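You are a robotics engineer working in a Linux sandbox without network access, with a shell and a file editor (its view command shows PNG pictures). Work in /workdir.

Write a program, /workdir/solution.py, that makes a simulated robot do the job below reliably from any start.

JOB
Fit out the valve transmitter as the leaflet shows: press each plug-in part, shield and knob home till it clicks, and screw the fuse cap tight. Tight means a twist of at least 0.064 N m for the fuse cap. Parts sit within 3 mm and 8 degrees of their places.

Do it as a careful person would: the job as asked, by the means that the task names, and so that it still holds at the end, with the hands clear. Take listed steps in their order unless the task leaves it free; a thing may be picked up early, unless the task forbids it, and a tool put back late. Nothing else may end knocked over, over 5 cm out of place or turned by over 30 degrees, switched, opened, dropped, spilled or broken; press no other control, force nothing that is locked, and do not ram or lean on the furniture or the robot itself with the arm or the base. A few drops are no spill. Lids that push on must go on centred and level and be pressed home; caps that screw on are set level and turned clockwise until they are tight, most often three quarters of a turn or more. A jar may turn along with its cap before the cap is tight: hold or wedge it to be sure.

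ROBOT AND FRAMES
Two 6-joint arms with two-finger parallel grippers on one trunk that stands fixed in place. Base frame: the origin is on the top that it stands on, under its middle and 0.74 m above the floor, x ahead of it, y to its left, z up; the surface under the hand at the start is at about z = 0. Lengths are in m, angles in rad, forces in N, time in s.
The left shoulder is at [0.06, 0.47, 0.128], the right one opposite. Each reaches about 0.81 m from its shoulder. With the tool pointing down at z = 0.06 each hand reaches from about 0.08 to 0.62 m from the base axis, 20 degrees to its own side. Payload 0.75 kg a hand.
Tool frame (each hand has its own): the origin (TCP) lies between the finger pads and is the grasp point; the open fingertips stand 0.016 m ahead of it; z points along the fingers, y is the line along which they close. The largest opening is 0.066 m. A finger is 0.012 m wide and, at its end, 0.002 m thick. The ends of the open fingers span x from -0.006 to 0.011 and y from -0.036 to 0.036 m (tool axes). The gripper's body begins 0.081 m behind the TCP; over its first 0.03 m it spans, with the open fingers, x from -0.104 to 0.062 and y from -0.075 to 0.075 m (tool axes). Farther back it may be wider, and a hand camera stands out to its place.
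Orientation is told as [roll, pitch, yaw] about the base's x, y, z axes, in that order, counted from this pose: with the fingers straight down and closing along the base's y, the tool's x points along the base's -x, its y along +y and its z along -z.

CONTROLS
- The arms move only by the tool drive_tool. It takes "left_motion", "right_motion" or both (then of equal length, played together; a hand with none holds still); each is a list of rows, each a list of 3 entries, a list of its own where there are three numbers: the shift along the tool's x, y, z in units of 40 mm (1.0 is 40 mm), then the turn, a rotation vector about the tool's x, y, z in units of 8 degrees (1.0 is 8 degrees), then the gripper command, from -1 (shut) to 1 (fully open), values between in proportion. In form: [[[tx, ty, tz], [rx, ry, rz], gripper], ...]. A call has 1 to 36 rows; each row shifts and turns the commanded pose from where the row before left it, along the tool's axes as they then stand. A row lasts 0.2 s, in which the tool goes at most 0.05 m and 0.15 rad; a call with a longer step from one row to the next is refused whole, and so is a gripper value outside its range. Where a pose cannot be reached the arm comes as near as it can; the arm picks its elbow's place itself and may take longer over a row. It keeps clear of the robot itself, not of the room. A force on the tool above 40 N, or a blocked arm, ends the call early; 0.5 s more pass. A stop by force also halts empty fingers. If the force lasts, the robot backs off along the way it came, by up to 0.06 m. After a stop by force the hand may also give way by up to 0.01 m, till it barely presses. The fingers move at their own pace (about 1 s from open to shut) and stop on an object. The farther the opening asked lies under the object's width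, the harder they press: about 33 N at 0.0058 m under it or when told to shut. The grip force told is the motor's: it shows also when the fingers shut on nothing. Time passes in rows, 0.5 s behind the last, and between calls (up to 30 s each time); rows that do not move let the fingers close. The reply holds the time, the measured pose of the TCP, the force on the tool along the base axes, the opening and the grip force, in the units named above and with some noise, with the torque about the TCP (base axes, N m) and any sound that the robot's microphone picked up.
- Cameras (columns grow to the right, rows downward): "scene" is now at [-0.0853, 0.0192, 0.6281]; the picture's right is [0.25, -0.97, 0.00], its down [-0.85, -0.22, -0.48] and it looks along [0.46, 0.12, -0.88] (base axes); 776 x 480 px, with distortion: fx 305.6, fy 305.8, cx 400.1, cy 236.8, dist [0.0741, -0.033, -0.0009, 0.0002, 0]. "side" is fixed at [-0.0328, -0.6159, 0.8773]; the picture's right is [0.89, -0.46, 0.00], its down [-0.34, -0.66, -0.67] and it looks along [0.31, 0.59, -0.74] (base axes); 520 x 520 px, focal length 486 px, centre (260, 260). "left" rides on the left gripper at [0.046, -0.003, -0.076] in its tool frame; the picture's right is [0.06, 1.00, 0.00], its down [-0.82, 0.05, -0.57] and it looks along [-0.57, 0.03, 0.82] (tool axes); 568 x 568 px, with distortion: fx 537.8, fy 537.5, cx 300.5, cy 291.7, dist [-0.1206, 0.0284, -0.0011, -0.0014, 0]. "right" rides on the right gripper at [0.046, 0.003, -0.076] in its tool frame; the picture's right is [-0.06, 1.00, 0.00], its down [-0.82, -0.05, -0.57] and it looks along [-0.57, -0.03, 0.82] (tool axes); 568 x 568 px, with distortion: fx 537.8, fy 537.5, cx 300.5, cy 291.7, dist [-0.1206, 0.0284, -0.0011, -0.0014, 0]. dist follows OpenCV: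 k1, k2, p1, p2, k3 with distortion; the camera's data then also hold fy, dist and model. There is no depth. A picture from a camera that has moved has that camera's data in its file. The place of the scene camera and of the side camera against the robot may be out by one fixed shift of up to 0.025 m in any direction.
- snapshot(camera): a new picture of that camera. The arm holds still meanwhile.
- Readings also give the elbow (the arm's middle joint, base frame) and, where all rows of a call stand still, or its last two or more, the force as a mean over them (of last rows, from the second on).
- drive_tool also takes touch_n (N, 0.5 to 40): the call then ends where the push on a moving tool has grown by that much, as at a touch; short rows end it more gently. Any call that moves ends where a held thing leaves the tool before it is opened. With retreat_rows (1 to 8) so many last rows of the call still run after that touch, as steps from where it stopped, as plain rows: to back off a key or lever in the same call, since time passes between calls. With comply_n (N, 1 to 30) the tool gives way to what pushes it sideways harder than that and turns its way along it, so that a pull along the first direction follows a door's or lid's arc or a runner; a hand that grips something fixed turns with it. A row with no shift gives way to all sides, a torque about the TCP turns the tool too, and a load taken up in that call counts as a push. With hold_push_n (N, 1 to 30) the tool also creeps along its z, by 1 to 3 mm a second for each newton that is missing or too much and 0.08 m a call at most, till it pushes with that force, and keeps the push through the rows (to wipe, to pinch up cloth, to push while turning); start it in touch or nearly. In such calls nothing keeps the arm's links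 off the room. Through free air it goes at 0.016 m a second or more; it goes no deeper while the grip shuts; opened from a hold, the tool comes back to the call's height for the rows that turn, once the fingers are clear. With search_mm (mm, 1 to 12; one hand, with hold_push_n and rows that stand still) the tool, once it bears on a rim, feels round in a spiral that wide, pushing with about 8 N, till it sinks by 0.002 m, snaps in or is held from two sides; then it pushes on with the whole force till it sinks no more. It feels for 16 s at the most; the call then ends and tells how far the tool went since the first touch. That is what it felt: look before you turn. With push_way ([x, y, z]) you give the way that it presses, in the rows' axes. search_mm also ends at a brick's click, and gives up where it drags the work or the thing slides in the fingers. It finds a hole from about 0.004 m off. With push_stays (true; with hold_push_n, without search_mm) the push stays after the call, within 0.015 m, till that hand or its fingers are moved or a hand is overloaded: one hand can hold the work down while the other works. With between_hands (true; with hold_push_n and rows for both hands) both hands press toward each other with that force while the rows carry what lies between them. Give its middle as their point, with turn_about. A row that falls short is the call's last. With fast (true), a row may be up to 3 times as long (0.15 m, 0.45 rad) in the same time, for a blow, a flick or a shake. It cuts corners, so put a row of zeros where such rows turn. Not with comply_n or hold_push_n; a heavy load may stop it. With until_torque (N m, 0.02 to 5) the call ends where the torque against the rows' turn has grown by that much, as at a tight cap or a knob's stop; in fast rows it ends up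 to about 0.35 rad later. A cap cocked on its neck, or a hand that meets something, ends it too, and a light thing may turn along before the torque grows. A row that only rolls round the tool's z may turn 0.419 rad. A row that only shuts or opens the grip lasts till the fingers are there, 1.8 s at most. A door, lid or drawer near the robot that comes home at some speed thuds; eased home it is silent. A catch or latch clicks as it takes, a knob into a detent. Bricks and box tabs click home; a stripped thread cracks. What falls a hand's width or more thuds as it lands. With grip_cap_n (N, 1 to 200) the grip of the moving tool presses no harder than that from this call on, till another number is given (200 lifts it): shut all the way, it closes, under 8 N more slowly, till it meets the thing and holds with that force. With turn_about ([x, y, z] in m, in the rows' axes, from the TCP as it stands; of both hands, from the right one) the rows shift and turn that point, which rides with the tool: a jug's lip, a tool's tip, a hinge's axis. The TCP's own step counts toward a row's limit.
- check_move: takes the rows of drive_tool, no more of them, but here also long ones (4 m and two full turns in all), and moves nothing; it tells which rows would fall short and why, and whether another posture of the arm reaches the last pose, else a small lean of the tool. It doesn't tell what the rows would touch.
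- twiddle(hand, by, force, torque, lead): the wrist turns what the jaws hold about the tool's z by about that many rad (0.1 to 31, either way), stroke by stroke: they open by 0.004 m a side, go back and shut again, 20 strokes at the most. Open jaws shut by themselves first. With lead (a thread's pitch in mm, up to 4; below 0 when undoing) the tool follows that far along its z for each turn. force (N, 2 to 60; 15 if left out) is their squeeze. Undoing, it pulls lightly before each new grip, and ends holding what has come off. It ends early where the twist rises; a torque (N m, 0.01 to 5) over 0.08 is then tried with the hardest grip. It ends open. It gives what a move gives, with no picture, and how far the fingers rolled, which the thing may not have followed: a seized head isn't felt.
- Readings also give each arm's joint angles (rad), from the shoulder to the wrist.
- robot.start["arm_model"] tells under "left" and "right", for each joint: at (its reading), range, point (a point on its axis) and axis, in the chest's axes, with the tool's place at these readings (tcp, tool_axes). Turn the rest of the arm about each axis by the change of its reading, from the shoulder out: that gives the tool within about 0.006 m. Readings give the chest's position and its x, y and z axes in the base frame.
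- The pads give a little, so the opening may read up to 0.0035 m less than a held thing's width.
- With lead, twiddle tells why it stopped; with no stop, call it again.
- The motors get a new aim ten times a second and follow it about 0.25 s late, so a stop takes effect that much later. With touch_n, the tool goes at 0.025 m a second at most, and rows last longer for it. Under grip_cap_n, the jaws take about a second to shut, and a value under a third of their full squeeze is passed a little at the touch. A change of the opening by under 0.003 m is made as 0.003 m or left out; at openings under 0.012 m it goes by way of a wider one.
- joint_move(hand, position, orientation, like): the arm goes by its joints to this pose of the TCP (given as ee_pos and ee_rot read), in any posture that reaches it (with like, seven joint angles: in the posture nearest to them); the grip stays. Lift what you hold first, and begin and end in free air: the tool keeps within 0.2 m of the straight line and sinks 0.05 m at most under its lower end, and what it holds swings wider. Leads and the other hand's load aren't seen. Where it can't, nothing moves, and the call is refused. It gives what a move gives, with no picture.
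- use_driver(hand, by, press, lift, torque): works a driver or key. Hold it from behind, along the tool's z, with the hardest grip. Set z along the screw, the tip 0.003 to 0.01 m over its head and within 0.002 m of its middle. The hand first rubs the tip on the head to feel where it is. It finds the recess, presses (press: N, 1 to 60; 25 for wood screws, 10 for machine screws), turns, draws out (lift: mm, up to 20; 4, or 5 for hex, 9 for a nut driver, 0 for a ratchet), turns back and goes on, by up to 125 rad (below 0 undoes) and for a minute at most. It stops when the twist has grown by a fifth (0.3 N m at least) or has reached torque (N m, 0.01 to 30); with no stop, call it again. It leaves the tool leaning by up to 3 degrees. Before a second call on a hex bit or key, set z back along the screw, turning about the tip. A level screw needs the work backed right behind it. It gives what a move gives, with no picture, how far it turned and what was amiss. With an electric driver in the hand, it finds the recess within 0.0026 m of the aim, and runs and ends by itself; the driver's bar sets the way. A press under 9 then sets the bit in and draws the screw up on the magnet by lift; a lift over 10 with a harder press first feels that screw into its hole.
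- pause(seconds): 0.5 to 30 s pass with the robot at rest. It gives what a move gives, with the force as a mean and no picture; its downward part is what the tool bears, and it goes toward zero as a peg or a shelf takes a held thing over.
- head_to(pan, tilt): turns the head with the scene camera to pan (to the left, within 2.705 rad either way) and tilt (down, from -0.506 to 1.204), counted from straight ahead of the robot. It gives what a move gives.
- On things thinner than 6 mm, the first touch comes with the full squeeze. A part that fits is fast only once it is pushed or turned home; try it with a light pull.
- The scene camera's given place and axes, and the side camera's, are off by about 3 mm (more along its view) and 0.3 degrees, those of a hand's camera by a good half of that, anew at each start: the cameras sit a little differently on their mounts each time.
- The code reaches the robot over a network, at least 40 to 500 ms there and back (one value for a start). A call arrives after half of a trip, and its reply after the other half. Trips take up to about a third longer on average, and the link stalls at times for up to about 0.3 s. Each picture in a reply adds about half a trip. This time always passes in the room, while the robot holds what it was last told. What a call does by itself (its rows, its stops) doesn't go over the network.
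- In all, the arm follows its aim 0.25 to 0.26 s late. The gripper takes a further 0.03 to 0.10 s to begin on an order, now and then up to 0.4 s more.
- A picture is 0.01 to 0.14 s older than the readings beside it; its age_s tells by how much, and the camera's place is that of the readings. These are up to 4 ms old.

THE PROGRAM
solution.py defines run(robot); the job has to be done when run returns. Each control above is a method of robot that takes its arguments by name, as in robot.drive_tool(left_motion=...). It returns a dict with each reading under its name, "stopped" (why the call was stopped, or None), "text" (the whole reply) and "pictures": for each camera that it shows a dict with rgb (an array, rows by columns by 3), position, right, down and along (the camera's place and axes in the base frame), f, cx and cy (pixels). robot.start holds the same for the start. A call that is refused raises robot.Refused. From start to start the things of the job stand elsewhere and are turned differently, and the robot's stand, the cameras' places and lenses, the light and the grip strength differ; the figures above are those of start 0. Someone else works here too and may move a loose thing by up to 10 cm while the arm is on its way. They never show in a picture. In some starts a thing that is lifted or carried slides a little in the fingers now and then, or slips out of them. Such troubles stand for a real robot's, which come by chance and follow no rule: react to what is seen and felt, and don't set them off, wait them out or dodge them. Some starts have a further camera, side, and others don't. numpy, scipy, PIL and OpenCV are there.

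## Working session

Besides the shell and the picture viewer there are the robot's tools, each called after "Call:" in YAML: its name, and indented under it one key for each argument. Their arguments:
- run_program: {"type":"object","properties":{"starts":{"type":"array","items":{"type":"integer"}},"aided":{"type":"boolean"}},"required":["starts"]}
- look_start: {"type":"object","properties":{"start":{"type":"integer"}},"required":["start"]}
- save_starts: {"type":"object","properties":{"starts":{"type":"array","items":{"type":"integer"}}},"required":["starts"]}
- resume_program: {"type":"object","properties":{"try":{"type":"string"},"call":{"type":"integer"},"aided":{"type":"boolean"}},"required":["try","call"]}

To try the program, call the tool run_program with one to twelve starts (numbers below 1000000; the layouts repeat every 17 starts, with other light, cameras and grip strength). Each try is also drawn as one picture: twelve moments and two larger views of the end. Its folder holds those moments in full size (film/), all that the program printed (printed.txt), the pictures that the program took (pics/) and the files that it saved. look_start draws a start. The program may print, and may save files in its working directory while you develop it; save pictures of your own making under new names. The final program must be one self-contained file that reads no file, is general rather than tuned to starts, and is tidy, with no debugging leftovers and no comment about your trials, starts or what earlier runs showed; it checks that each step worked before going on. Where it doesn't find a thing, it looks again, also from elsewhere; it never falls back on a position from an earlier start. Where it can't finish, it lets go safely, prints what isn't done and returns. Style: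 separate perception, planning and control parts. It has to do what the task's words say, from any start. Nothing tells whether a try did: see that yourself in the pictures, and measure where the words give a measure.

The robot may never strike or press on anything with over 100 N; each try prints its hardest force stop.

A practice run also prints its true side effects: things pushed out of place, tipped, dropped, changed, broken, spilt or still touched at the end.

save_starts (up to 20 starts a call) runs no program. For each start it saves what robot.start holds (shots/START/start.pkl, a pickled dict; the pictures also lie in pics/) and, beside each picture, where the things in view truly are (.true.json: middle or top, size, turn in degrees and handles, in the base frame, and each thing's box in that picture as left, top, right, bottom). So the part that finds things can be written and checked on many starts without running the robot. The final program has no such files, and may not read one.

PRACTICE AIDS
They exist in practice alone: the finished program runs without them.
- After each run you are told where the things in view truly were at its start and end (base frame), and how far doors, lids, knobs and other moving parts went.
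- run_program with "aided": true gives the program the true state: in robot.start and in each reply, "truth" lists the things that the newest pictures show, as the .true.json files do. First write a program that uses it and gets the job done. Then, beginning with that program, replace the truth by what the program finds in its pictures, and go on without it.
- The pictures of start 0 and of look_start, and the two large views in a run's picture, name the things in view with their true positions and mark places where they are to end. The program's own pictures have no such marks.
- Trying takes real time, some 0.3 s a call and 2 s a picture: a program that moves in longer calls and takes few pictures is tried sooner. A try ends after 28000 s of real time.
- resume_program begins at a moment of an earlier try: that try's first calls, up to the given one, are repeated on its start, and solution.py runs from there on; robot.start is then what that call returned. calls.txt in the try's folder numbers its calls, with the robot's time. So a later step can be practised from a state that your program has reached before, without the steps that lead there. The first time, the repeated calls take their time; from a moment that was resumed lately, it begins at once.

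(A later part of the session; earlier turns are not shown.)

```bash
cd /workdir; cat src/w_job.py src/t_crew.py src/k_bench.py
```

```text
# ======================================================================
# The job
# ======================================================================

MOST_MOVES = 16
MOST_SEARCHES = 2


class Job:
    def __init__(self, robot):
        self.crew = Crew(robot)
        self.bench = self.crew.bench
        self.planner = Planner(self.bench)

    def survey(self):
        self.crew.find_fixtures()
        self.crew.search(earlier=self.crew.calibrate())

    def find(self, name):
        """Makes sure that the parts gone missing are found again, and that one of a kind is at hand."""
        bench = self.bench
        while bench.last_seen:
            self.crew.search(bench.last_seen.pop())
        for searches in itertools.count():
            if any(part.kind.name == name for part in bench.loose_parts()):
                return
            if searches == MOST_SEARCHES:
                raise Trouble("no %s is to be found" % name)
            self.crew.search()
            bench.phantoms.clear()

    def fit_one(self, name):
        """Brings a part of a kind to a seat, moving it or others about as it takes."""
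        searches = 0
        for _ in range(MOST_MOVES):
            self.find(name)
            for part in self.bench.loose_parts():
                if part.kind.name == name and part.certainty < 0.2 and part.posture != "racked":
                    self.crew.examine(part)
            if self.bench.last_seen:
                continue
            move = self.planner.next_move()
            if move is None:
                trace("NO MOVE")
                searches += 1
                if searches > MOST_SEARCHES:
                    break
                self.planner.setbacks.clear()
                self.crew.search()
                continue
            trace("MOVE", move)
            try:
                Handling(self.crew, self.planner, move).carry_out()
            except Trouble as trouble:
                trace("TROUBLE", trouble)
            part = move.part
            if part.posture == "fitted":
                # The other parts are heard or felt to go home.
                if name != "cooler" or self.crew.is_seated(part):
                    return part
                part.posture = "racked"
        raise Trouble("the %s could not be fitted" % name)

    def refasten(self, near):
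        """Presses the parts round a seat home again if one of them has been heard to come loose."""
        fitted = [part for part in self.bench.parts if part.posture == "fitted" and part.kind.name in PRESSES]
        topmost = {(part.seat.x, part.seat.y): part for part in sorted(fitted, key=lambda part: part.middle[Z])}
        for part in sorted(topmost.values(), key=lambda part: np.hypot(part.seat.x - near.x, part.seat.y - near.y))[:4]:
            if self.crew.unexplained_clicks() < 0:
                trace("REFASTEN", part.kind.name)
                press_home(self.crew, self.planner, part)
        if self.crew.unexplained_clicks() < 0:
            raise Trouble("a part near the %s has come loose" % near.kind)

    def fit_all(self):
        open_seats = self.planner.open_seats
        while open_seats:
            trace("STEP", self)
            part = self.fit_one(open_seats[0].kind)
            if part.kind.name == "fuse cap":
                tighten_cap(self.crew, part)
            self.refasten(part.seat)
            open_seats.remove(part.seat)

    def stand_down(self):
        for side in SIDES:
            try:
                self.crew.park(side)
            except Trouble as trouble:
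                print("Stopped: %s." % trouble)


def run(robot):
    job = Job(robot)
    try:
        job.survey()
        job.fit_all()
    except (Trouble, robot.Refused) as trouble:
        print("Stopped: %s." % trouble)
        print("Not done: " + ", ".join(seat.kind for seat in job.planner.open_seats))
    job.stand_down()


# ======================================================================
# Control: moving about and looking
# ======================================================================

TRAVEL_HEIGHT = 0.026


class Trouble(Exception):
    """A step did not work out."""


class Crew:
    """Both arms, with their cameras, at the bench."""

    def __init__(self, robot):
        self.robot = robot
        self.bench = Bench()
        self.arms = {side: Arm(robot, side) for side in SIDES}
        self.last_pictures = {}

    def space(self, side, without=(), height=None, other_q=None):
        """An arm's free space; unless told otherwise it keeps above whatever may lie on the table unseen."""
        arm, other = self.arms[side], self.arms[OTHER_SIDE[side]]
        if height is None:
            height = TRAVEL_HEIGHT if self.bench.surveyed else UNKNOWN_HEIGHT
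        return FreeSpace(arm.kinematics, arm.offsets, height, self.bench.solids(without), other.q if other_q is None else other_q)

    def travel(self, side, goal, load=NO_LOAD, without=()):
        arm = self.arms[side]
        opening = arm.opening
        for _ in range(3):
            space = self.space(side, without)
            start = np.clip(arm.q, space.low + 0.002, space.high - 0.002)
            corners = PathFinder(space, start, goal, arm.opening, load).find()
            if corners is None:
                raise Trouble("no free way for the %s arm" % side)
            stopped = arm.follow(np.concatenate([joint_line(a, b) for a, b in zip(corners, corners[1:])]))
            trace("travel", side, len(corners), stopped, (arm.q - goal) * 1e3)
            if len(load) and arm.opening < opening - 0.004:
                raise Trouble("the %s hand has lost its load" % side)
            if not stopped and np.abs(arm.q - goal).max() < 0.04:
                return
            arm.relax()
        raise Trouble("the %s arm does not get through" % side)

    def park(self, side):
        if joint_distance(self.arms[side].q, PARKED[side]) > 0.15:
            self.travel(side, PARKED[side])

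    def snap(self, side):
        arm = self.arms[side]
        picture = Picture(self.robot.snapshot(camera=side)["pictures"][side], side, arm.read_q, arm.opening)
        self.bench.calibration.place(picture)
        self.bench.note_table_colour(picture)
        self.last_pictures[side] = picture
        return picture

    def tour(self, side, postures):
        """Takes a picture in each of the postures that the arm gets to."""
        pictures = []
        for q in nearest_first(self.arms[side].q, postures):
            try:
                self.park(OTHER_SIDE[side])
                self.travel(side, q)
                self.arms[side].open_to(FULL_OPENING)
                pictures.append(self.snap(side))
            except Trouble:
                continue
        return pictures

    def head_picture(self, pan, tilt):
        self.robot.head_to(pan=pan, tilt=tilt)
        return Picture(self.robot.snapshot(camera="scene")["pictures"]["scene"])

    def find_fixtures(self):
        """Finds the chassis and the leaflet with the head's camera."""
        mounts = {side: inverse(arm.read_pose) @ camera_pose(self.robot.start["pictures"][side])
                  for side, arm in self.arms.items()}
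        for side, arm in self.arms.items():
            arm.relax()
            self.park(side)
        for pan, tilt in ((0.04, 0.85), (0.25, 0.95), (-0.2, 0.75), (0.0, 1.05)):
            picture = self.head_picture(pan, tilt)
            chassis = find_chassis(picture)
            if chassis is None:
                continue
            anchor_head_picture(picture, chassis)
            leaflet = find_leaflet(picture, chassis)
            if leaflet is not None:
                self.bench.calibration, self.bench.leaflet = Calibration(mounts, chassis), leaflet
                return
        raise Trouble("the transmitter and its leaflet are not to be seen")

    def calibrate(self):
        """Looks at the chassis from many sides to learn where the hands really are; gives the pictures."""
        bench, pictures, lacking = self.bench, [], SIDES
        leaflet_from_chassis = inverse(bench.chassis) @ bench.leaflet
        for _ in range(3):
            for side in lacking:
                taken = [PARKED[side]] + [picture.read_q for picture in pictures if picture.side == side]
                self.park(OTHER_SIDE[side])
                views = calibration_views(self.space(side), bench.calibration.mounts[side], bench.chassis, 9, taken)
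                pictures += self.tour(side, views)
            agreeing = bench.calibration.learn(pictures)
            trace("calibration", agreeing, to_vector(bench.chassis) * 1e3, bench.calibration.numbers[3:] * 1e3)
            lacking = [side for side in SIDES if agreeing[side] < 7]
            if not lacking:
                bench.leaflet = bench.chassis @ leaflet_from_chassis
                for side, arm in self.arms.items():
                    arm.offsets, arm.kinematics = bench.calibration.offsets[side], bench.calibration.kinematics[side]
                return pictures
        raise Trouble("the hand cameras do not agree on where the transmitter is")

    def scan(self, points, times, earlier=()):
        """Takes pictures from above until each of the points has been seen so many times."""
        bench, views, sights = self.bench, [], []
        wanted = np.full(len(points), times)
        for picture in earlier:
            wanted -= in_sight(picture, picture.pose[None], points, bench.screens())[0]
        targets = np.unique(np.round(points[:, :2] / 0.08), axis=0) * 0.08
        cameras = np.concatenate([camera_ring((x, y, 0), (0.33,), (0, 20), 4, 6) for x, y in targets])
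        for side in SIDES:
            space = self.space(side, (), UNKNOWN_HEIGHT, PARKED[OTHER_SIDE[side]])
            own = cameras[cameras[:, Y, 3] * np.sign(SHOULDER[side][Y]) > -0.05]
            poses, postures = reachable_views(space, bench.calibration.mounts[side], own)
            views += [(pose, (side, q)) for pose, q in zip(poses, postures)]
            lens = self.last_pictures[side]
            lens.opening = FULL_OPENING
            lens.block_fingers(bench.calibration.mounts[side])
            sights.append(in_sight(lens, poses, points, bench.screens()))
        chosen = covering_views(views, np.concatenate(sights), wanted, 8)
        order = sorted(SIDES, key=lambda side: -joint_distance(self.arms[side].q, PARKED[side]))
        return [picture for side in order for picture in self.tour(side, [q for s, q in chosen if s == side])]

    def look_closely(self, point, direction, screens):
        """A close picture of a point from about a direction, in a list; empty if none can be had."""
        spaces = [self.space(side, (), UNKNOWN_HEIGHT, PARKED[OTHER_SIDE[side]]) for side in SIDES]
        postures = {side: arm.q for side, arm in self.arms.items()}
        view = close_view(spaces, self.bench.calibration.mounts, point, direction, screens, postures)
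        return self.tour(view[0], [view[1]]) if view else []

    def examine(self, part, earlier=()):
        """Looks closely at a part from two sides, to see whether it is there and which end is its foot."""
        screens, pictures = self.bench.screens_round(part), list(earlier)
        ways = part.pose[:3, Z] if abs(part.pose[Z, Z]) < 0.7 else unit((part.middle - self.bench.chassis[:3, 3]) * (1, 1, 0))
        for height, way in ((-0.002, -1), ((part.kind.height + 2) * MM, 1)):
            end = (part.pose @ (0, 0, height, 1))[:3] if abs(part.pose[Z, Z]) < 0.7 else part.middle
            direction = unit(way * ways + (0.8 if part.kind.name == "shield" else 2) * UP)
            pictures += self.look_closely(end, direction, screens)
        if part.posture == "racked" or part.posture == "standing" and not part.kind.lies:
            seen = appraise(replace(part), pictures, screens)
        else:
            seen = right_way_round(part, pictures, screens)[0]
        trace("PIC", "examine", pictures, [(part.kind.outline, seen.pose), (part.kind.marks, seen.pose)])
        trace("   examine", part.kind.name, seen.score, len(pictures))
        if seen.score < LEAST_SCORE:
            self.bench.lose(part, part.middle)
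            self.bench.phantoms.append(part)
        else:
            part.pose, part.posture, part.score, part.certainty = seen.pose, seen.posture, 1.0, 1.0

    def is_seated(self, part):
        """Looks whether a part stands where it should on the chassis."""
        screens, top = self.bench.screens_round(part), (part.pose @ (0, 0, part.kind.height * MM, 1))[:3]
        for bearing in (np.pi, 2.0, -2.0):
            pictures = self.look_closely(top, unit(spin(Z, bearing)[:3, X] + UP), screens)
            prior = pose_prior(part.kind, part.pose, part.pose, (0.001, 0.001, 0.002, 0.03, 0.03, 0.03))
            pose, seen = fit_views(pictures, part.kind.outline, part.pose, prior, (3, 2, 1.4, 1), screens)
            score = likeness(part.kind, pictures, seen, screens)
            trace("PIC", "seated", pictures, [(part.kind.outline, pose)])
            trace("   seated", part.kind.name, score, to_vector(inverse(part.pose) @ pose) * 1e3)
            if score > LEAST_SCORE and is_near(part.pose, pose, 0.0028, 0.12):
                return True
        return False

    def unexplained_clicks(self):
        """How many more latches have been heard to take than there are parts known to be latched."""
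        latched = sum(part.posture == "fitted" and part.seat.clicks for part in self.bench.parts)
        return sum(arm.clicks for arm in self.arms.values()) - latched

    def search(self, around=None, earlier=()):
        """Looks for the parts that are lacking near a point; without one, takes stock of the whole table afresh."""
        bench = self.bench
        points = bench.open_table(0.02)
        if around is None:
            bench.parts = [part for part in bench.parts if part.posture in ("fitted", "racked")]
            bench.surveyed = False
        else:
            points = points[np.linalg.norm((points - around)[:, :2], axis=1) < 0.17]
        pictures = list(earlier) + self.scan(points, 2, earlier)
        view = TopView(pictures, points.min(0)[:2] - 0.02, points.max(0)[:2] + 0.02, bench.screens(), bench.is_open)
        for any_posture in (False, True) if earlier else (True,):
            bench.parts += find_parts(view, pictures, bench, any_posture)
        bench.surveyed = True
        for part in bench.loose_parts():
            if part.score < SURE_SCORE:
                self.examine(part)
        trace("search", around, len(pictures), dict(bench.lacking()), [(p.kind.name, p.posture, round(p.score, 2)) for p in bench.loose_parts()])


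# ======================================================================
# Perception: what is known of the bench
# ======================================================================

UNKNOWN_HEIGHT = 0.045
# Until the chassis and the leaflet are found, the arms stay out of everywhere that they may be.
UNKNOWN_SOLIDS = [Solid.box(shift(), (0.17, 0.48), (-0.22, 0.25), (0, 0.115)),
                  Solid.box(shift(), (0.46, 0.9), (-0.32, 0.35), (0, 0.14)),
                  Solid.box(shift(), (0.52, 0.9), (-0.32, 0.35), (0, 0.29)),
                  Solid.box(shift(), (-1, 1), (0.585, 0.9), (0, 1)), Solid.box(shift(), (0.68, 1), (-1, 1), (0, 1))]


class Bench:
    def __init__(self):
        self.calibration = None
        self.leaflet = None
        self.surveyed = False
        self.parts = []
        self.last_seen = []     # near where parts have gone missing
        self.phantoms = []      # parts that a close look did not bear out
        self.table_colours = dict.fromkeys(SIDES, np.zeros(3))

    @property
    def chassis(self):
        return self.calibration.chassis

    def fixtures(self):
        if self.leaflet is None:
            return list(UNKNOWN_SOLIDS)
        return chassis_solids(self.chassis) + [leaflet_solid(self.leaflet)]

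    def loose_parts(self):
        return [part for part in self.parts if part.posture != "fitted"]

    def solids(self, without=()):
        """Everything that is in an arm's way."""
        return self.fixtures() + [solid for part in self.parts if part not in without for solid in part.solids()]

    def screens(self):
        return [(BULK_OUTLINE, self.chassis), (LEAFLET_OUTLINE, self.leaflet)]

    def screens_round(self, part):
        """All that may hide a part."""
        others = [(other.kind.outline, other.pose) for other in self.parts if other is not part]
        return self.screens() + [(CHASSIS_OUTLINE, self.chassis)] + others

    def lose(self, part, near):
        self.parts.remove(part)
        self.last_seen.append(near)

    def lacking(self):
        """How many parts of each kind have yet to be found."""
        return Counter(PART_COUNTS) - Counter(part.kind.name for part in self.parts)

    def is_open(self, points, margin=0.0):
        """Which points, just over the table, are clear of its fixtures."""
        on_table = (points - self.chassis[:3, 3]) @ self.chassis[:3, :2] / MM
        free = ((on_table > TABLE[0]) & (on_table < TABLE[1])).all(-1)
        in_leaflet = (points - self.leaflet[:3, 3]) @ self.leaflet[:3, :2] / MM
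        free &= (in_leaflet[..., X] < -5) | (np.abs(in_leaflet[..., Y]) > LEAFLET_SIZE[1] / 2 + 10)
        bulk = [box_solid(self.chassis, corners) for corners in [FOOTPRINT] + RACKS]
        for solid in bulk + POLE_SOLIDS + base_solids("left") + base_solids("right"):
            free &= solid.distance(points) > margin
        return free

    def open_table(self, spacing, margin=0.0):
        """A grid of points just over the table, where there are no fixtures."""
        x, y = np.meshgrid(*[np.arange(low * MM, high * MM, spacing) for low, high in zip(*TABLE)])
        points = move_points(self.chassis, np.c_[x.ravel(), y.ravel(), np.full(x.size, 0.01 - DECK_HEIGHT)])
        return points[self.is_open(points, margin) & (points[:, X] > -0.02)]

    def note_table_colour(self, picture):
        points = self.open_table(0.012, 0.004) * (1, 1, 0)
        pixels = picture.project(points)
        shows = picture.shows(pixels) & ((points - picture.pose[:3, 3]) @ picture.pose[:3, Z] > 0.03)
        shows[shows] = ~screened(points[shows], picture.pose[:3, 3], self.screens(), 0.003)
        if shows.sum() > 25:
            colours = colour_features(sample_image(picture.rgb, pixels[None, shows])[0])
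            self.table_colours[picture.side] = np.median(colours, 0)
        picture.table = self.table_colours[picture.side]
```

```bash
cd /workdir; cat src/u_handle.py src/j_hold.py
```

```text
# ======================================================================
# Control: taking a part up and putting it down
# ======================================================================

ON_TABLE = (0.003, 0.003, 0.0008, 0.008, 0.008, 0.04)
IN_RACK = (0.002, 0.002, 0.0008, 0.1, 0.1, 0.06)
FULL_GRIP = 200
FORCE_STEP, RIM_FORCE, HOME_FORCE, PRESS_FORCE = 3, 15, 24, 36
GIVE = 0.4      # the share of a sideways miss that is left to the socket's guidance at each step
# Where to aim, try by try, while a part lands on its rim: along the way that it can slide in the fingers.
AIMS = np.array([0, 0, 2, -2, 4, -4]) * MM


def press_home(crew, planner, part):
    """Presses on top of a part that stands in its seat; says whether it clicked."""
    side, tool = planner.pressing(part) or (None, None)
    if side is None:
        return False
    arm, above = crew.arms[side], shift(z=0.025) @ tool
    crew.park(OTHER_SIDE[side])
    crew.travel(side, arm.kinematics.joints(above))
    arm.open_to(PRESSES[part.kind.name][1] * MM)
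    arm.relax()
    arm.go_straight(shift(z=0.007) @ tool, 0.15, True)
    arm.settle(shift(z=0.007) @ tool, np.array([0, 0, FINGER[0, 0]]))
    arm.go_straight(shift(z=0.001) @ tool, 0.11)
    trace("   press", side, tool[:3, :3] * 100)
    clicks, force, height = arm.clicks, 0, arm.miss(tool, np.zeros(3))[Z]
    while arm.clicks <= clicks and force <= PRESS_FORCE and height > -0.008:
        if arm.push(shift(z=height - 0.0015) @ tool, part.pose[:3, 3], force):
            break
        before, height = height, arm.miss(tool, np.zeros(3))[Z]
        trace("   press", force, arm.miss(tool, np.zeros(3)) * 1e3, np.array(arm.reply[side + "_force"]))
        force += 2 * FORCE_STEP * (before - height < 0.001)
    arm.ease_off()
    arm.go_straight(above, 0.25)
    return arm.clicks > clicks


class Handling:
    """Carries out one move."""

    def __init__(self, crew, planner, move):
        self.crew, self.bench, self.planner, self.move = crew, crew.bench, planner, move
        self.side, self.arm, self.part, self.kind = move.side, crew.arms[move.side], move.part, move.part.kind
        self.hold, self.earlier_clicks = None, crew.unexplained_clicks()

    def carry_out(self):
        try:
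            tool = self.find_grasp()
            if tool is not None:
                self.take(tool)
                self.deliver()
        except Trouble:
            self.back_out()
            raise

    def fail(self, tool, reason):
        self.planner.setbacks.append((self.side, tool))
        raise Trouble(reason % self.kind.name)

    def go(self, tool, load=NO_LOAD, without=()):
        goal = self.arm.kinematics.joints(tool)
        if np.isnan(goal).any():
            raise Trouble("the %s arm does not reach" % self.side)
        self.crew.travel(self.side, goal, load, without)

    def rise(self, height, pace=0.3):
        self.arm.go_straight(shift(z=height) @ self.arm.tool, pace)

    # ---- taking up

    def last_look(self, screens):
        """A picture of the part from just before the grasp, or else from elsewhere; in a list."""
        move, expected = self.move, self.move.start.pose
        view = view_before_grasp(self.crew.space(self.side, (), 0.0), self.bench.calibration.mounts[self.side],
                                 expected @ move.grasp, move.start.rise, self.part.middle, move.start.opening)
        if view:
            posture, opening = view
            self.crew.park(OTHER_SIDE[self.side])
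            self.arm.open_to(min(self.arm.opening, opening))
            try:
                self.crew.travel(self.side, posture)
            except Trouble:
                self.fail(expected @ move.grasp, "there is no way to the %s")
            self.arm.open_to(opening)
            picture = self.crew.snap(self.side)
            if len(edge_samples(picture, self.kind.outline, expected, screens)[0]) >= 25:
                return [picture]
        return self.crew.look_closely(self.part.middle, UP, screens)

    def find_grasp(self):
        """Gives the tool pose for the grasp, or None if the part is not as the plan took it to be."""
        move, part, expected = self.move, self.part, self.move.start.pose
        screens = self.bench.screens_round(part)
        pictures = self.last_look(screens)
        if not pictures:
            self.fail(expected @ move.grasp, "there is no view of the %s")
        spread = IN_RACK if part.posture == "racked" else ON_TABLE
        pose, evidence = track(pictures[0], self.kind, expected, shift(*part.middle), screens, spread)
        score = likeness(self.kind, pictures, [pose], screens)
        trace("   before grasp", evidence, score, to_vector(inverse(expected) @ pose) * 1e3)
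        trace("PIC", "pre", pictures, [(self.kind.outline, pose)])
        if evidence < LEAST_EVIDENCE or score < LEAST_SCORE / 2:
            self.crew.examine(part, pictures)
            return None
        part.pose = pose
        if part.posture == "lying" and part.certainty < 1 and right_way_round(part, pictures, screens)[1] < -0.08:
            self.crew.examine(part, pictures)
            return None
        return pose @ move.grasp if is_near(expected @ move.grasp, pose @ move.grasp, 0.004, 0.09) else None

    def take(self, tool):
        arm, start = self.arm, self.move.start
        self.crew.park(OTHER_SIDE[self.side])
        above = shift(z=start.rise) @ tool
        arm.open_to(min(arm.opening, start.opening))
        if not is_near(arm.tool, above, 0.008, 0.15):
            self.go(above)
        arm.open_to(start.opening)
        arm.relax()
        for height, pace in ((max(start.rise - 0.009, 0.014), 0.3), (0.014, 0.2), (0.005, 0.15), (0.0, 0.1)):
            stopped = arm.go_straight(shift(z=height) @ tool, pace, height > 0.02)
            if height > 0.02:
                arm.settle(shift(z=height) @ tool, tolerance=0.0012, tries=3)
            if stopped or arm.miss(shift(z=height) @ tool, np.zeros(3))[Z] > 0.0035:
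                self.rise(start.rise - height)
                self.fail(tool, "the fingers do not get down to the %s")
        arm.settle(tool, tolerance=0.0013, tries=2)
        before = arm.tool
        arm.set_grip(0, grip_cap_n=FULL_GRIP)
        trace("   shut", arm.opening * 1e3, self.move.width * 1e3, (before - tool)[:3, 3] * 1e3, (arm.tool - tool)[:3, 3] * 1e3)
        if not self.move.width - 0.0045 < arm.opening < self.move.width + 0.002:
            arm.set_grip(start.opening)
            self.rise(start.rise)
            self.fail(tool, "the fingers have missed the %s")
        guesses = [inverse(moment) @ self.part.pose for moment in (before, arm.tool)]
        picture = self.crew.snap(self.side)
        self.hold, self.part.seat = Hold(self.kind, picture, arm.tool, guesses), None
        trace("PIC", "ref", [picture], [(self.kind.outline, self.held_pose)])
        arm.go_straight(above, 0.25)
        self.check_hold()

    @property
    def held_pose(self):
        return self.arm.tool @ self.hold.pose

    def is_holding(self):
        return self.hold is not None and self.arm.opening > self.move.width - 0.0055

    def has_clicked(self):
        return self.crew.unexplained_clicks() > self.earlier_clicks

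    def check_hold(self):
        """Sees how the part sits in the fingers now; gives the picture."""
        if not self.is_holding():
            raise Trouble("the %s has slipped out of the fingers" % self.kind.name)
        picture = self.crew.snap(self.side)
        self.hold.follow(picture, self.arm.tool)
        trace("PIC", "held", [picture], [(self.kind.outline, self.held_pose)])
        return picture

    # ---- putting down

    def tool_over(self, pose, height):
        return shift(z=height) @ pose @ inverse(self.hold.pose)

    def height_over(self, pose):
        return self.held_pose[Z, 3] - pose[Z, 3]

    def head_for(self, places):
        """Plans anew, for the best of the places that the present hold suits, or else for the table."""
        grasp = inverse(self.hold.pose)
        move = self.planner.redirect(self.move, grasp, places) or self.planner.way_to_table(self.move, grasp)
        if move is None:
            raise Trouble("there is nowhere to put the %s" % self.kind.name)
        self.move = move

    def bring_over(self):
        """Carries the part to above its place; gives the picture taken there."""
        picture = None
        for _ in range(5):
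            if not is_near(self.move.grasp, inverse(self.hold.pose), 0.003, 0.07):
                trace("   ADAPT", to_vector(inverse(self.move.grasp) @ inverse(self.hold.pose)) * 1e3)
                self.head_for([self.move.place])
            elif picture:
                return picture
            end, lift = self.move.end.pose, self.move.place.lift
            try:
                self.go(self.tool_over(end, lift + 0.016 if lift else LEAST_RISE),
                        part_balls(self.kind, self.hold.pose), [self.part])
            except Trouble:
                if self.is_holding():
                    self.fail(self.tool_over(end, 0), "the %s does not get to its place")
            picture = self.check_hold()
        raise Trouble("the %s keeps sliding in the fingers" % self.kind.name)

    def deliver(self):
        misses = 0
        while misses < len(AIMS):
            picture = self.bring_over()
            place, target = self.move.place, self.move.end.pose
            self.arm.relax()
            if not place.lift:
                return self.set_down(target)
            aside = AIMS[misses] * unit(np.cross(self.arm.tool[:3, Y], UP))
            aim = shift(*aside) @ self.chassis_error(picture) @ target
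            outcome = self.lower_in(aim, place, RIM_FORCE + FORCE_STEP * (misses > 0))
            trace("   OUTCOME", outcome, target[:3, 3] * 1e3)
            if outcome == "home":
                return self.let_go(target, place.posture, place.seat)
            if outcome == "silent":
                self.part.misfits[place.seat] += 1
                others = self.planner.seats_for(self.part)
                if place.seat in others:
                    return self.press_in(target, place.seat)
                self.hold.pose = inverse(self.arm.tool) @ shift(z=-min(self.height_over(target), 0)) @ self.held_pose
                self.head_for([self.planner.seat_place(seat) for seat in others])
            misses = misses + 1 if outcome == "blocked" else 0
            self.rise(place.lift + 0.016 - self.height_over(target), 0.2)
        self.part.certainty = 0
        self.fail(self.tool_over(self.move.end.pose, 0), "the %s does not go in")

    def chassis_error(self, picture):
        """By how much the chassis shows away from where it is thought to be, round the place."""
        screens = [(part.kind.outline, part.pose) for part in self.bench.parts if part.seat]
        screens.append((self.kind.outline, self.held_pose))
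        chassis, target = self.bench.chassis, self.move.end.pose
        fit = fit_outline(picture, CHASSIS_OUTLINE, chassis, [0.0007] * 3 + [0.002] * 3, (3, 2, 1.5, 1), screens)
        error = (fit.pose @ inverse(chassis) @ target - target)[:2, 3]
        trace("   chassis", error * 1e3, fit.agreement, fit.count)
        sound = self.move.place.seat and fit.count > 100 and fit.agreement > 0.6 and np.linalg.norm(error) < 0.002
        return shift(*error) if sound else np.eye(4)

    def set_down(self, target):
        for height, pace in ((0.02, 0.3), (0.008, 0.2), (0.0, 0.1)):
            stopped = self.arm.go_straight(self.tool_over(target, height), pace, height > 0.01)
            if stopped or self.height_over(target) > max(height + 0.004, 0.007):
                self.rise(LEAST_RISE - height)
                self.fail(self.tool_over(target, 0), "something is under the %s")
        miss = (self.held_pose - target)[:2, 3]
        resting = shift(*miss, -target[Z, 3] + resting_pose(self.kind, self.move.place.posture)[Z, 3]) @ target
        self.arm.ease_off()
        self.let_go(resting, self.move.place.posture)

    def lower_to_rim(self, target, rim, lift):
        """Brings the part down to just over the rim that it has to pass; says whether it got there."""
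        for height in np.linspace(rim, lift, int((lift - rim) / 0.011) + 1)[::-1] + 0.003:
            tool = self.tool_over(target, height)
            if self.arm.go_straight(tool, 0.15, True) or self.height_over(target) > height + 0.007:
                return False
            self.arm.settle(tool, self.hold.pose[:3, 3], tries=5 if height < rim + 0.004 else 1)
            if self.height_over(target) > height + 0.004:
                return False
        trace("   hover", to_vector(inverse(target) @ self.held_pose) * 1e3)
        return True

    def lower_in(self, target, place, rim_force):
        """Lowers the part into its socket or hole, and pushes if it is to click.

        The outcome is "home", "blocked", or "silent" for a part that has gone down without its click.
        """
        arm, seat = self.arm, place.seat
        rim = seat.depth if seat else place.lift - self.kind.pins * MM
        if not self.lower_to_rim(target, rim, place.lift):
            return "blocked"
        clicks = bool(seat and seat.clicks)
        enough, home_force = 0.0015, HOME_FORCE + FORCE_STEP * self.part.misfits[seat]
        if self.kind.name.endswith("crystal"):
            rim_force -= 2 * FORCE_STEP     # more would twist it in the fingers
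        if self.kind.name == "cooler":
            # It is let go as soon as it is on its valve, which a hand leaning on it would lever out of its socket.
            enough, rim_force = rim - 0.0035, 0
        force, height, is_down, aim = 0, self.height_over(target), False, target
        while force <= (home_force if is_down else rim_force) and height > (-0.012 if clicks else enough):
            if force == 0 and height > enough + 0.001 * clicks + 0.0005:
                step = 0.006 if height > rim else 0.009
                arm.go_straight(self.tool_over(aim, max(height - step, enough - 0.0015 * (not clicks))), 0.11)
            else:
                arm.push(self.tool_over(aim, height - 0.0015), aim[:3, 3], force)
            before, height = height, self.height_over(target)
            trace("   sink", force, to_vector(inverse(target) @ self.held_pose) * 1e3, np.array(arm.reply[self.side + "_force"]))
            slides = is_down and force > RIM_FORCE and before - height > 0.0015
            is_down = clicks and height < rim - 0.003
            if slides or not self.is_holding() or is_down and self.has_clicked():
                break
            force += FORCE_STEP * (before - height < 0.001)
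            if height < rim:
                aim = shift(*GIVE * (self.held_pose - aim)[:2, 3]) @ aim
        arm.ease_off()
        if self.has_clicked() if clicks else height < enough + 0.001:
            return "home"
        return "silent" if is_down else "blocked"

    def press_in(self, pose, seat):
        """Leaves the part in its seat and presses on its top, which takes more force than a grip can pass on."""
        self.let_go(pose, "racked", seat)
        if self.has_clicked() or press_home(self.crew, self.planner, self.part):
            self.part.posture = "fitted"
        else:
            self.part.certainty = 0

    def let_go(self, pose, posture, seat=None):
        self.arm.set_grip(self.move.end.opening)
        self.hold = None
        self.part.pose, self.part.posture, self.part.seat = pose, posture, seat
        self.rise(self.move.end.rise)
        trace("   let go")

    def back_out(self):
        """After trouble: puts down what the hand still holds, or notes where it was lost."""
        if self.hold is None:
            return
        for _ in range(3):
            if not self.is_holding():
                break
            try:
                self.head_for([])
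                self.bring_over()
                return self.set_down(self.move.end.pose)
            except Trouble:
                continue
        self.bench.lose(self.part, self.arm.tool[:3, 3])
        self.arm.set_grip(self.move.width + 0.008)
        self.rise(0.02)


# ======================================================================
# Perception: how a part sits in the fingers
# ======================================================================

IN_HAND = (0.0012, 0.0012, 0.0005, 0.01, 0.01, 0.02)
HAND_SLACK = np.array([0.0001] * 3 + [0.0005] * 3)
SLIDES = np.stack(np.meshgrid(*[np.arange(-12, 12.1, 0.5) * MM] * 2), -1).reshape(-1, 2)
TWISTS = np.arange(-12, 12.1, 1.5) * DEG


def finger_plane(tool):
    """A frame between the pads, in whose x-y plane a held part can slide."""
    return tool @ shift(z=0.007) @ spin(X, np.pi / 2)


def squeezed(kind, held):
    """A part's pose in the tool frame once the pads have squared it up and brought it to the middle."""
    centre = (held @ (0, 0, inverse(held)[Z, 3], 1))[:3]
    if kind.is_round:
        held = aligned(held, Z, unit(held[:3, Z] * (1, 0, 1)), centre)
    else:
        across = np.abs(held[Y, :3]).argmax()
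        held = aligned(held, across, np.array([0, np.sign(held[Y, across]), 0]), centre)
    return shift(y=-centre[Y]) @ held


class FineEdges:
    """For eight directions, how far edges stand out from those round them, in the straightened picture at half size."""

    def __init__(self, picture):
        tones, blocked = (cv2.undistort(image, picture.lens, picture.distortion)
                          for image in (picture.tones, picture.blocked.astype(np.uint8)))
        tones = cv2.resize(tones, None, fx=0.5, fy=0.5, interpolation=cv2.INTER_AREA)
        gx, gy = cv2.Sobel(tones, -1, 1, 0) / 8, cv2.Sobel(tones, -1, 0, 1) / 8
        maps = []
        for angle in np.arange(8) * np.pi / 8:
            c, s = np.float32(np.cos(angle)), np.float32(np.sin(angle))
            ends = [(round(4 + way * c), round(4 + way * s)) for way in (-3, 3)]
            stroke = cv2.line(np.zeros((9, 9), np.float32), *ends, 1.0)
            across = np.linalg.norm(cv2.filter2D(c * gy - s * gx, -1, stroke / stroke.sum()), axis=2)
            edge = np.maximum(across - 1.2 * cv2.blur(np.linalg.norm(c * gx + s * gy, axis=2), (3, 3)), 0)
            edge /= edge + 4
            maps.append(cv2.GaussianBlur(edge, (0, 0), 0.7) - cv2.GaussianBlur(edge, (0, 0), 3))
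        self.maps = np.array(maps) * np.pad(blocked[6:-6:2, 6:-6:2] == 0, 3)
        self.focal, self.centre = picture.lens[0, 0] / 2, picture.lens[:2, 2] / 2 - 0.25

    def on_part(self, kind, view):
        """The clearest edges on a part at a pose in the camera's frame: points on it, directions and weights."""
        strengths = self.maps.max(0)
        rows, columns = np.nonzero(strengths > 0.08)
        rays = np.c_[(np.c_[columns, rows] - self.centre) / self.focal, np.ones(len(rows))]
        depth, nearest, least = (np.full(len(rays), 0.02) for _ in range(3))
        for _ in range(30):
            distance = np.min([solid.distance(rays * depth[:, None]) for solid in part_solids(kind, view)], axis=0)
            nearest, least = np.where(distance < least, depth, nearest), np.minimum(distance, least)
            depth = depth + np.clip(distance, 0, 0.02) / 1.2
        strengths, ways = strengths[rows, columns], self.maps.argmax(0)[rows, columns]
        kept = np.flatnonzero(least < 0.0007)
        kept = kept[np.argsort(-strengths[kept])]
        kept = kept[np.sort(np.unique(np.c_[rows, columns][kept] // 3, axis=0, return_index=True)[1])][:350]
        weights = strengths[kept] / np.sqrt(np.bincount(ways[kept], strengths[kept], 8)[ways[kept]] + 1)
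        return move_points(inverse(view), rays[kept] * nearest[kept, None]), ways[kept], weights / (weights.sum() + 0.5)

    def match(self, points, ways, weights):
        """How well each set of points (m, n, 3) in the camera's frame lies on edges that run the given ways."""
        cells = points[..., :2] * (np.float32(self.focal) / points[..., 2:]) + np.float32(self.centre + 0.5)
        cells = np.clip(cells, 0, self.maps.shape[1] - 1).astype(np.int32)
        return self.maps[ways, cells[..., 1], cells[..., 0]] @ weights


class Hold:
    """A part's pose in the tool frame, followed from picture to picture by the edges that it showed last."""

    def __init__(self, kind, picture, tool, guesses):
        self.kind = kind
        fits = [self.fit(picture, tool, tool @ squeezed(kind, guess)) for guess in guesses]
        self.adopt(picture, FineEdges(picture), tool, max(fits, key=lambda fit: fit[1])[0])

    def fit(self, picture, tool, guess):
        prior = pose_prior(self.kind, guess, finger_plane(tool), IN_HAND)
        pose = fit_views([picture], self.kind.outline, guess, prior, (2, 1.4, 1), (), HAND_SLACK)[1][0]
        evidence = mean_evidence(picture, self.kind.outline, pose)
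        trace("   in hand", evidence, to_vector(inverse(guess) @ pose) * 1e3)
        return pose if evidence > LEAST_EVIDENCE else guess, evidence

    def adopt(self, picture, edges, tool, pose):
        self.pose = inverse(tool) @ pose
        points, _, tangents = edge_samples(picture, self.kind.outline, pose)
        outline = points, direction_bins(tangents), np.full(len(points), 1 / (len(points) + 15))
        seen = edges.on_part(self.kind, inverse(picture.pose) @ pose)
        self.points, self.ways, self.weights = (np.concatenate(pair) for pair in zip(outline, seen))

    def follow(self, picture, tool):
        """Takes in a new picture, in which the part may have slid or twisted."""
        edges, plane, into = FineEdges(picture), finger_plane(tool), inverse(picture.pose)
        twisted = plane @ spin(Z, TWISTS) @ inverse(plane) @ tool @ self.pose
        slides = np.float32(SLIDES @ (into @ plane)[:3, :2].T)[:, None]
        scores = np.array([edges.match(np.float32(points) + slides, self.ways, self.weights)
                           for points in move_points(into @ twisted, self.points)])
        far = np.linalg.norm(SLIDES, axis=1) / MM
        doubts = 0.012 * np.abs(TWISTS[:, None]) / DEG + 0.1 * (1 - np.exp(-(far / 1.5) ** 2)) + 0.004 * far
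        twist, slide = np.unravel_index((scores / max(scores.max(), 0.2) - doubts).argmax(), scores.shape)
        trace("   slide", TWISTS[twist] / DEG, SLIDES[slide] * 1e3, scores[twist, slide], scores[8, 1200], scores.max(), "down", -tool[2, [0, 2]])
        guess = shift(*plane[:3, :2] @ SLIDES[slide]) @ twisted[twist]
        self.adopt(picture, edges, tool, self.fit(picture, tool, guess)[0])
```

```bash
cd /workdir; cat src/o_grasps.py src/p_routes.py
```

```text
# ======================================================================
# Planning: how to hold a part
# ======================================================================

FINGER_CORNERS = np.array([(x, 0, z) for z, least, most, _ in FINGER for x in (least, most)])
LEAST_GAP = 0.0008
LEAST_RISE = 0.036


def pad_points(step=0.001, border=0.0015):
    """Points on the part of a finger's face that can be relied on to hold."""
    heights = np.arange(FINGER[0, 0] - border, -0.012, -step)
    least, most = (np.interp(-heights, -FINGER[:, 0], FINGER[:, column]) for column in (1, 2))
    return np.array([(x, 0, z) for z, a, b in zip(heights, least, most) for x in np.arange(a + border, b - border, step)])


PAD = pad_points()


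@dataclass
class Grasps:
    """Ways to hold a kind of part: tool poses in its frame, the width held and how badly each one holds."""
    poses: np.ndarray
    widths: np.ndarray
    costs: np.ndarray
    press_costs: np.ndarray     # how badly it suits pressing the part home


def hold_costs(kind, across, poses):
    """How badly the pads hold in each tool pose, and how far they are off the axis; across is the half width there."""
    bottom, top, _ = HOLDS[kind.name]
    pads = move_points(poses, PAD) / MM
    touch = (np.abs(pads[..., X]) < (1.0 if kind.is_round else across - 1)) & (pads[..., Z] > bottom) & (pads[..., Z] < top)
    count = touch.sum(1) + 1e-9
    centre = (pads * touch[..., None]).sum(1) / count[:, None]
    lever = (np.linalg.norm(pads - centre[:, None], axis=2) * touch).sum(1) / count
    costs = 6 / np.clip(lever, 0.1, 4.5) + 0.02 * np.abs(centre[:, Z] - 0.6 * kind.height)
    return np.where(lever > 1.2, costs, np.inf), np.abs(centre[:, X])


@functools.cache
def grasps_of(name):
    """For each tilt of the tool and each height on the part, the best hold, and the best that spares a table under it."""
    kind, rows = KINDS[name], []
    heights = np.arange(-12, kind.height + 14, max(2.5, kind.height / 10))
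    x, z = np.meshgrid(np.arange(-18, 18.1), heights)
    for way, width in enumerate(HOLDS[name][2][:1 if kind.half[X] == kind.half[Y] else 2]):
        for tilt in np.arange(-145, 146, 5) * DEG:
            poses = shift(x.ravel() * MM, 0, z.ravel() * MM) @ spin(Y, tilt) @ FINGERS_DOWN
            costs, off_axis = hold_costs(kind, kind.half[way], poses)
            merits = (costs + 0.25 * off_axis).reshape(x.shape)
            beyond = (-np.sign(tilt + 1e-9) * move_points(poses, FINGER_CORNERS)[..., X] / MM).max(1)
            sparing = np.where(beyond.reshape(x.shape) < kind.half[way] - 1.5, merits, np.inf)
            chosen = {row * x.shape[1] + table[row].argmin() for table in (merits, sparing)
                      for row in range(len(heights)) if table[row].min() < 5.5}
            rows += [(spin(Z, way * np.pi / 2) @ poses[i], width * MM, costs[i] + 0.1 * off_axis[i],
                      0.15 * off_axis[i] + 0.3 * (tilt / (60 * DEG)) ** 2) for i in sorted(chosen)]
    return Grasps(*(np.array(column) for column in zip(*rows)))


def presses_of(kind):
    """Ways to set the fingertips on top of a part."""
    height, opening = PRESSES[kind.name]
    tilts = np.arange(-50, 51, 10) * DEG
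    poses = spin(Y, tilts) @ FINGERS_DOWN
    tips = np.array([(0, 0, FINGER[0, 0]), (FINGER[0, 2], 0, FINGER[0, 0])])
    touching = np.where(tilts[:, None] == 0, tips.mean(0), tips[move_points(poses, tips)[..., Z].argmin(1)])
    costs = 2 * tilts ** 2
    return Grasps(shift(z=height * MM) @ poses @ shift(*-touching.T), np.full(len(tilts), opening * MM), costs, costs)


def like_turns(kind, finely=False):
    """The turns about its axis that leave a part looking the same."""
    count = (48 if finely else 24) if kind.is_round else 4 if kind.half[X] == kind.half[Y] else 2
    return spin(Z, np.arange(count) * 2 * np.pi / count)


@dataclass(eq=False)
class Place:
    """Somewhere that a part is, or may be put."""
    pose: np.ndarray
    posture: str
    lift: float = 0.0           # how far the part has to rise to be free
    lowest: float = -1.0        # the least height on the part that the fingers may reach down to
    cost: float = 0.0
    slant: float = 0.1          # how far from level the fingers may close
    seat: Seat = None


@dataclass
class Stance:
    """An arm at a part: the part's pose, turned about its axis to suit, and how to come and go."""
    pose: np.ndarray
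    opening: float
    rise: float


class Access:
    """For each grasp, what it costs one arm to be at a part in some place; hopeful until `check` is called."""

    def __init__(self, space, kind, place, grasps, setbacks=()):
        self.space, self.grasps, self.checked = space, grasps, False
        self.turned = place.pose @ like_turns(kind, place.posture == "lying")
        closing, pointing = (grasps.poses[:, :3, axis] @ self.turned[:, Z, :3].T for axis in (Y, Z))
        corners = move_points(grasps.poses, FINGER_CORNERS)
        usable = (np.abs(closing) < place.slant) & (pointing < 0.05) & (corners[..., Z].min(1) > place.lowest)[:, None]
        self.grasp, self.turn = np.nonzero(usable)
        tools = self.turned[self.turn] @ grasps.poses[self.grasp]
        top = max(solid.pose[Z, 3] + solid.extent[Z] for solid in part_solids(kind, place.pose))
        tips = move_points(tools, FINGER_CORNERS[:6])[..., Z].min(1, initial=np.inf)
        self.rises = np.maximum(top - tips + 0.012, max(place.lift + 0.016, LEAST_RISE))
        self.q = space.kinematics.joints(tools)
        room = np.minimum(space.joint_room(self.q), space.joint_room(space.kinematics.joints(shift(z=self.rises) @ tools)))
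        q = np.nan_to_num(self.q, nan=1.0)
        costs = 0.1 / np.maximum(room, 1e-3) + 8 * closing[usable] ** 2 + 0.15 * q[:, 3] ** 2 + 0.03 * q[:, 5] ** 2
        costs += 0.3 / np.maximum(q[:, 2] - 0.2, 0.05) ** 2
        for side, tool in setbacks:
            unlike = np.linalg.norm((tools - tool)[:, :3] * (3, 3, 3, 25), axis=(1, 2))
            costs += 5 * (side == space.side) * np.exp(-unlike ** 2)
        self.choices = np.where(room > 0.025, costs, np.inf)
        self.openings = np.zeros(len(costs))
        self.costs = self.least(self.choices + 0.6)

    def least(self, choices):
        costs = np.full(len(self.grasps.costs), np.inf)
        np.minimum.at(costs, self.grasp, choices)
        return costs

    def check(self, wanted=None):
        """Takes in how near the hand comes to other things; grasps that are not wanted are given up."""
        left = np.isfinite(self.choices) & (True if wanted is None else wanted[self.grasp])
        tightness = np.full(len(left), np.inf)
        widths = self.grasps.widths[self.grasp]
        for width, (spare, penalty) in itertools.product(np.unique(widths), ((0.016, 0), (0.008, 1), (0.005, 3))):
            index = np.flatnonzero(left & (widths == width))
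            gap, tip_gap = self.space.gaps(self.q[index], width + spare)
            cost = np.where((gap > LEAST_GAP) & (tip_gap > LEAST_GAP), penalty + 0.008 / np.maximum(gap, 1e-4), np.inf)
            self.openings[index[cost < tightness[index]]] = width + spare
            tightness[index] = np.minimum(tightness[index], cost)
            left[index] = (cost > penalty + 2.5) & (gap > -0.006) & (tip_gap > -0.003)
        self.choices = self.choices + tightness
        self.costs, self.checked = self.least(self.choices), True

    def stance(self, grasp):
        best = np.where(self.grasp == grasp, self.choices, np.inf).argmin()
        return Stance(self.turned[self.turn[best]], self.openings[best], self.rises[best])


# ======================================================================
# Planning: which part to move, with which hand, and where to
# ======================================================================

PARKED = {"left": np.array([0.0, -0.35, 1.55, 0, 1.7, 0]), "right": np.array([-0.3, -0.35, 1.55, 0, 1.7, 0])}
MOVE_COST = 7.0
AWKWARD = 9.0
STANDS_ALONE = ("shield", "cooler", "fuse cap", "knob")


@dataclass
class Move:
    """One part taken up by one arm and put down again; cost is that of its whole way to its seat."""
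    part: Part
    side: str
    grasp: np.ndarray
    width: float
    start: Stance
    place: Place
    end: Stance
    cost: float


class Planner:
    def __init__(self, bench):
        self.bench = bench
        self.open_seats = leaflet_steps()
        self.setbacks = []      # (side, tool pose) pairs at which something went wrong

    def spaces(self, without=(), filled=()):
        """Each arm's free space, leaving out some parts, and as it will be once some seats are filled."""
        calibration = self.bench.calibration
        solids = self.bench.solids(without)
        solids += [solid for seat in filled for solid in part_solids(KINDS[seat.kind], seat.pose(self.bench.chassis))]
        return [FreeSpace(calibration.kinematics[side], calibration.offsets[side], 0.0, solids, PARKED[OTHER_SIDE[side]])
                for side in SIDES]

    def accesses(self, spaces, kind, place):
        return [Access(space, kind, place, grasps_of(kind.name), self.setbacks) for space in spaces]

    def seat_place(self, seat):
        lowest = seat.depth + 0.002 if KINDS[seat.kind].pins or seat.kind == "fuse" else 0.002
        return Place(seat.pose(self.bench.chassis), "fitted", seat.lift, lowest, seat=seat)

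    def present_place(self, part):
        if part.seat:
            return self.seat_place(part.seat)
        return Place(part.pose, part.posture, 0.016 * (part.posture == "racked"), slant=0.55)

    def free_spots(self, part, count=9):
        """Well spread spots on the table with room all round."""
        bench = self.bench
        points = bench.open_table(0.02)
        solids = bench.solids([part]) + POLE_SOLIDS + base_solids("left") + base_solids("right")
        room = np.min([solid.distance(points) for solid in solids], axis=0) - (part.kind.height / 2 + part.kind.pins) * MM
        reach = np.min([np.linalg.norm((points - SHOULDER[side])[:, :2], axis=1) for side in SIDES], axis=0)
        merit = np.minimum(room, 0.05) - 0.1 * np.abs(reach - 0.33)
        merit[(room < 0.015) | (points[:, X] < 0.1) | (np.abs(points[:, Y]) > 0.53)] = -1
        spots = []
        while len(spots) < count and merit.max() > -1:
            spots.append(points[merit.argmax()] * (1, 1, 0))
            merit[np.linalg.norm((points - spots[-1])[:, :2], axis=1) < 0.11] = -1
        return spots

    def resting_places(self, part):
        """Where a part can be put down to be taken up in another way."""
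        kind, bench, places = part.kind, self.bench, []
        for spot in self.free_spots(part):
            places += [Place(shift(*spot) @ spin(Z, turn) @ resting_pose(kind, "lying"), "lying", cost=0.5)
                       for turn in np.arange(12) * 30 * DEG]
            if kind.name in STANDS_ALONE:
                places.append(Place(shift(*spot), "standing", cost=0.5))
        others = [other for other in bench.parts if other is not part]
        for x, y, rim in RACK_HOLES.get(kind.name, ()):
            pose = bench.chassis @ shift(x * MM, y * MM, (RACK_FLOOR + kind.pins) * MM)
            if all(other.solids()[0].distance(pose[:3, 3]) > max(kind.half) * MM + 0.008 for other in others):
                depth = (rim - RACK_FLOOR) * MM
                turns = [0] if kind.is_round else np.arange(0, 360 / len(like_turns(kind)), 15) * DEG
                places += [Place(pose @ spin(Z, turn), "racked", depth, depth + (2 - kind.pins) * MM, 4.0) for turn in turns]
        return places

    def route(self, part, seat, places=(), filled=None):
        """The first move on the best way to a seat, if need be by way of the places; None if there is no way.

        With `filled`, the seats that will be taken by then, the part only goes to one of the places for now.
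        """
        kind, grasps, spaces = part.kind, grasps_of(part.kind.name), self.spaces([part])
        goal = self.seat_place(seat)
        source = self.accesses(spaces, kind, self.present_place(part))
        stops = [self.accesses(spaces if filled is None else self.spaces([part], filled), kind, goal)]
        stops += [self.accesses(spaces, kind, place) for place in places]
        places = [goal, *places]
        for own, final in zip(source, stops[0]):
            own.check(np.isfinite(final.costs) if len(places) == 1 else None)
            final.check(np.isfinite(own.costs) if len(places) == 1 else None)
        taking = np.array([access.costs for access in source]) + grasps.costs + MOVE_COST
        while True:
            at = np.array([[access.costs for access in stop] for stop in stops])
            extra = np.array([place.cost for place in places])
            onward = np.r_[0, np.full(len(places) - 1, np.inf)]
            putting = at + np.where(np.arange(len(places))[:, None, None] == 0, grasps.press_costs, 0)
            for _ in range(3):
                holding = (putting + onward[:, None, None]).min(0)
                onward[1:] = ((at + grasps.costs + holding).min((1, 2)) + MOVE_COST + extra)[1:]
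            ending = putting + onward[:, None, None]
            first = taking + ending[(filled is not None):].min(0, initial=np.inf)
            if not np.isfinite(first.min()):
                return None
            arm, grasp = np.unravel_index(first.argmin(), first.shape)
            legs = [((filled is not None) + ending[(filled is not None):, arm, grasp].argmin(), arm, grasp)]
            used = [stops[legs[0][0]][arm]]
            while legs[-1][0] != 0 and len(legs) < 5:
                stop = legs[-1][0]
                next_arm, next_grasp = np.unravel_index((at[stop] + grasps.costs + ending.min(0)).argmin(), first.shape)
                legs.append((ending[:, next_arm, next_grasp].argmin(), next_arm, next_grasp))
                used += [stops[stop][next_arm], stops[legs[-1][0]][next_arm]]
            unchecked = [access for access in used if not access.checked]
            if not unchecked:
                return Move(part, SIDES[arm], grasps.poses[grasp], grasps.widths[grasp], source[arm].stance(grasp),
                            places[legs[0][0]], used[0].stance(grasp), first.min())
            for access in set(unchecked):
                access.check()

    def redirect(self, move, grasp, places):
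        """The move as it has to be if the part is really held in this grasp, to the best of the places; or None."""
        grasps = Grasps(grasp[None], np.array([move.width]), np.zeros(1), np.zeros(1))
        space = self.spaces([move.part])[SIDES.index(move.side)]
        options = [(Access(space, move.part.kind, place, grasps, self.setbacks), place) for place in places]
        for access, _ in options:
            access.check()
        options = [(access, place) for access, place in options if np.isfinite(access.costs[0])]
        if not options:
            return None
        access, place = min(options, key=lambda option: option[0].costs[0] + option[1].cost)
        return replace(move, grasp=grasp, place=place, end=access.stance(0))

    def way_to_table(self, move, grasp):
        """As redirect, to anywhere on the table, and from as little above it as will do."""
        places = [place for place in self.resting_places(move.part) if place.posture != "racked"]
        raised = ([replace(place, pose=shift(z=drop) @ place.pose, slant=0.3) for place in places]
                  for drop in (0, 0.004, 0.01, 0.02))
        return next(filter(None, (self.redirect(move, grasp, choice) for choice in raised)), None)

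    def pick_cost(self, part, without=(), filled=()):
        """How awkward it is at best to take a part up."""
        accesses = self.accesses(self.spaces([part, *without], filled), part.kind, self.present_place(part))
        for access in accesses:
            access.check()
        return min((access.costs + access.grasps.costs).min() for access in accesses)

    def pressing(self, part):
        """The side and the tool pose for pressing on top of a part; None if neither arm gets there."""
        presses = presses_of(part.kind)
        accesses = [Access(space, part.kind, Place(part.pose, part.posture), presses) for space in self.spaces([part])]
        for access in accesses:
            access.check()
        costs = np.array([access.costs + presses.costs for access in accesses])
        arm, press = np.unravel_index(costs.argmin(), costs.shape)
        if not np.isfinite(costs.min()):
            return None
        return SIDES[arm], accesses[arm].stance(press).pose @ presses.poses[press]

    def seats_for(self, part):
        """The open seats at which a part is to be tried next."""
        seats = [seat for seat in self.open_seats if seat.kind == part.kind.name]
        if part.kind.name not in PAIRED:
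            return seats[:1]
        return [seat for seat in seats if part.misfits[seat] == min(part.misfits[other] for other in seats)]

    def put_aside(self, part):
        """A move that takes a part to somewhere from where it can be fitted when its turn comes."""
        turn = [seat.kind for seat in self.open_seats].index(part.kind.name)
        return self.route(part, self.open_seats[turn], self.resting_places(part), self.open_seats[:turn])

    def make_room(self, part):
        """A move that takes away a neighbour which keeps the hand from a part."""
        others = [other for other in self.bench.loose_parts() if other is not part]
        others.sort(key=lambda other: other.solids()[0].distance(part.middle))
        count = next((count for count in range(4) if self.pick_cost(part, others[:count]) < 2 * AWKWARD), 0)
        return next(filter(None, map(self.put_aside, others[:count][::-1])), None)

    def rescue(self, move):
        """A move that takes a part away before the given move would shut it in."""
        for part in self.bench.loose_parts():
            if part is not move.part and np.linalg.norm((part.middle - move.end.pose[:3, 3])[:2]) < 0.2:
                later = self.pick_cost(part, [move.part], [move.place.seat])
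                if later > AWKWARD and self.pick_cost(part) < later - 3:
                    rescue = self.put_aside(part)
                    if rescue:
                        return rescue
        return None

    def next_move(self):
        """The next move towards the leaflet's first open step; None if there is none."""
        for part in self.bench.loose_parts():
            if part.seat:
                return self.put_aside(part)
        parts = [part for part in self.bench.loose_parts() if part.kind.name == self.open_seats[0].kind]
        pairs = [(part, self.seats_for(part)[0]) for part in parts]
        moves = [self.route(part, seat) for part, seat in pairs]
        if min((move.cost for move in moves if move), default=np.inf) > 2 * MOVE_COST + AWKWARD:
            moves = [self.route(part, seat, self.resting_places(part)) for part, seat in pairs]
        move = min(filter(None, moves), key=lambda candidate: candidate.cost, default=None)
        if move is None:
            return next(filter(None, map(self.make_room, parts)), None)
        return move.place.seat and self.rescue(move) or move
```

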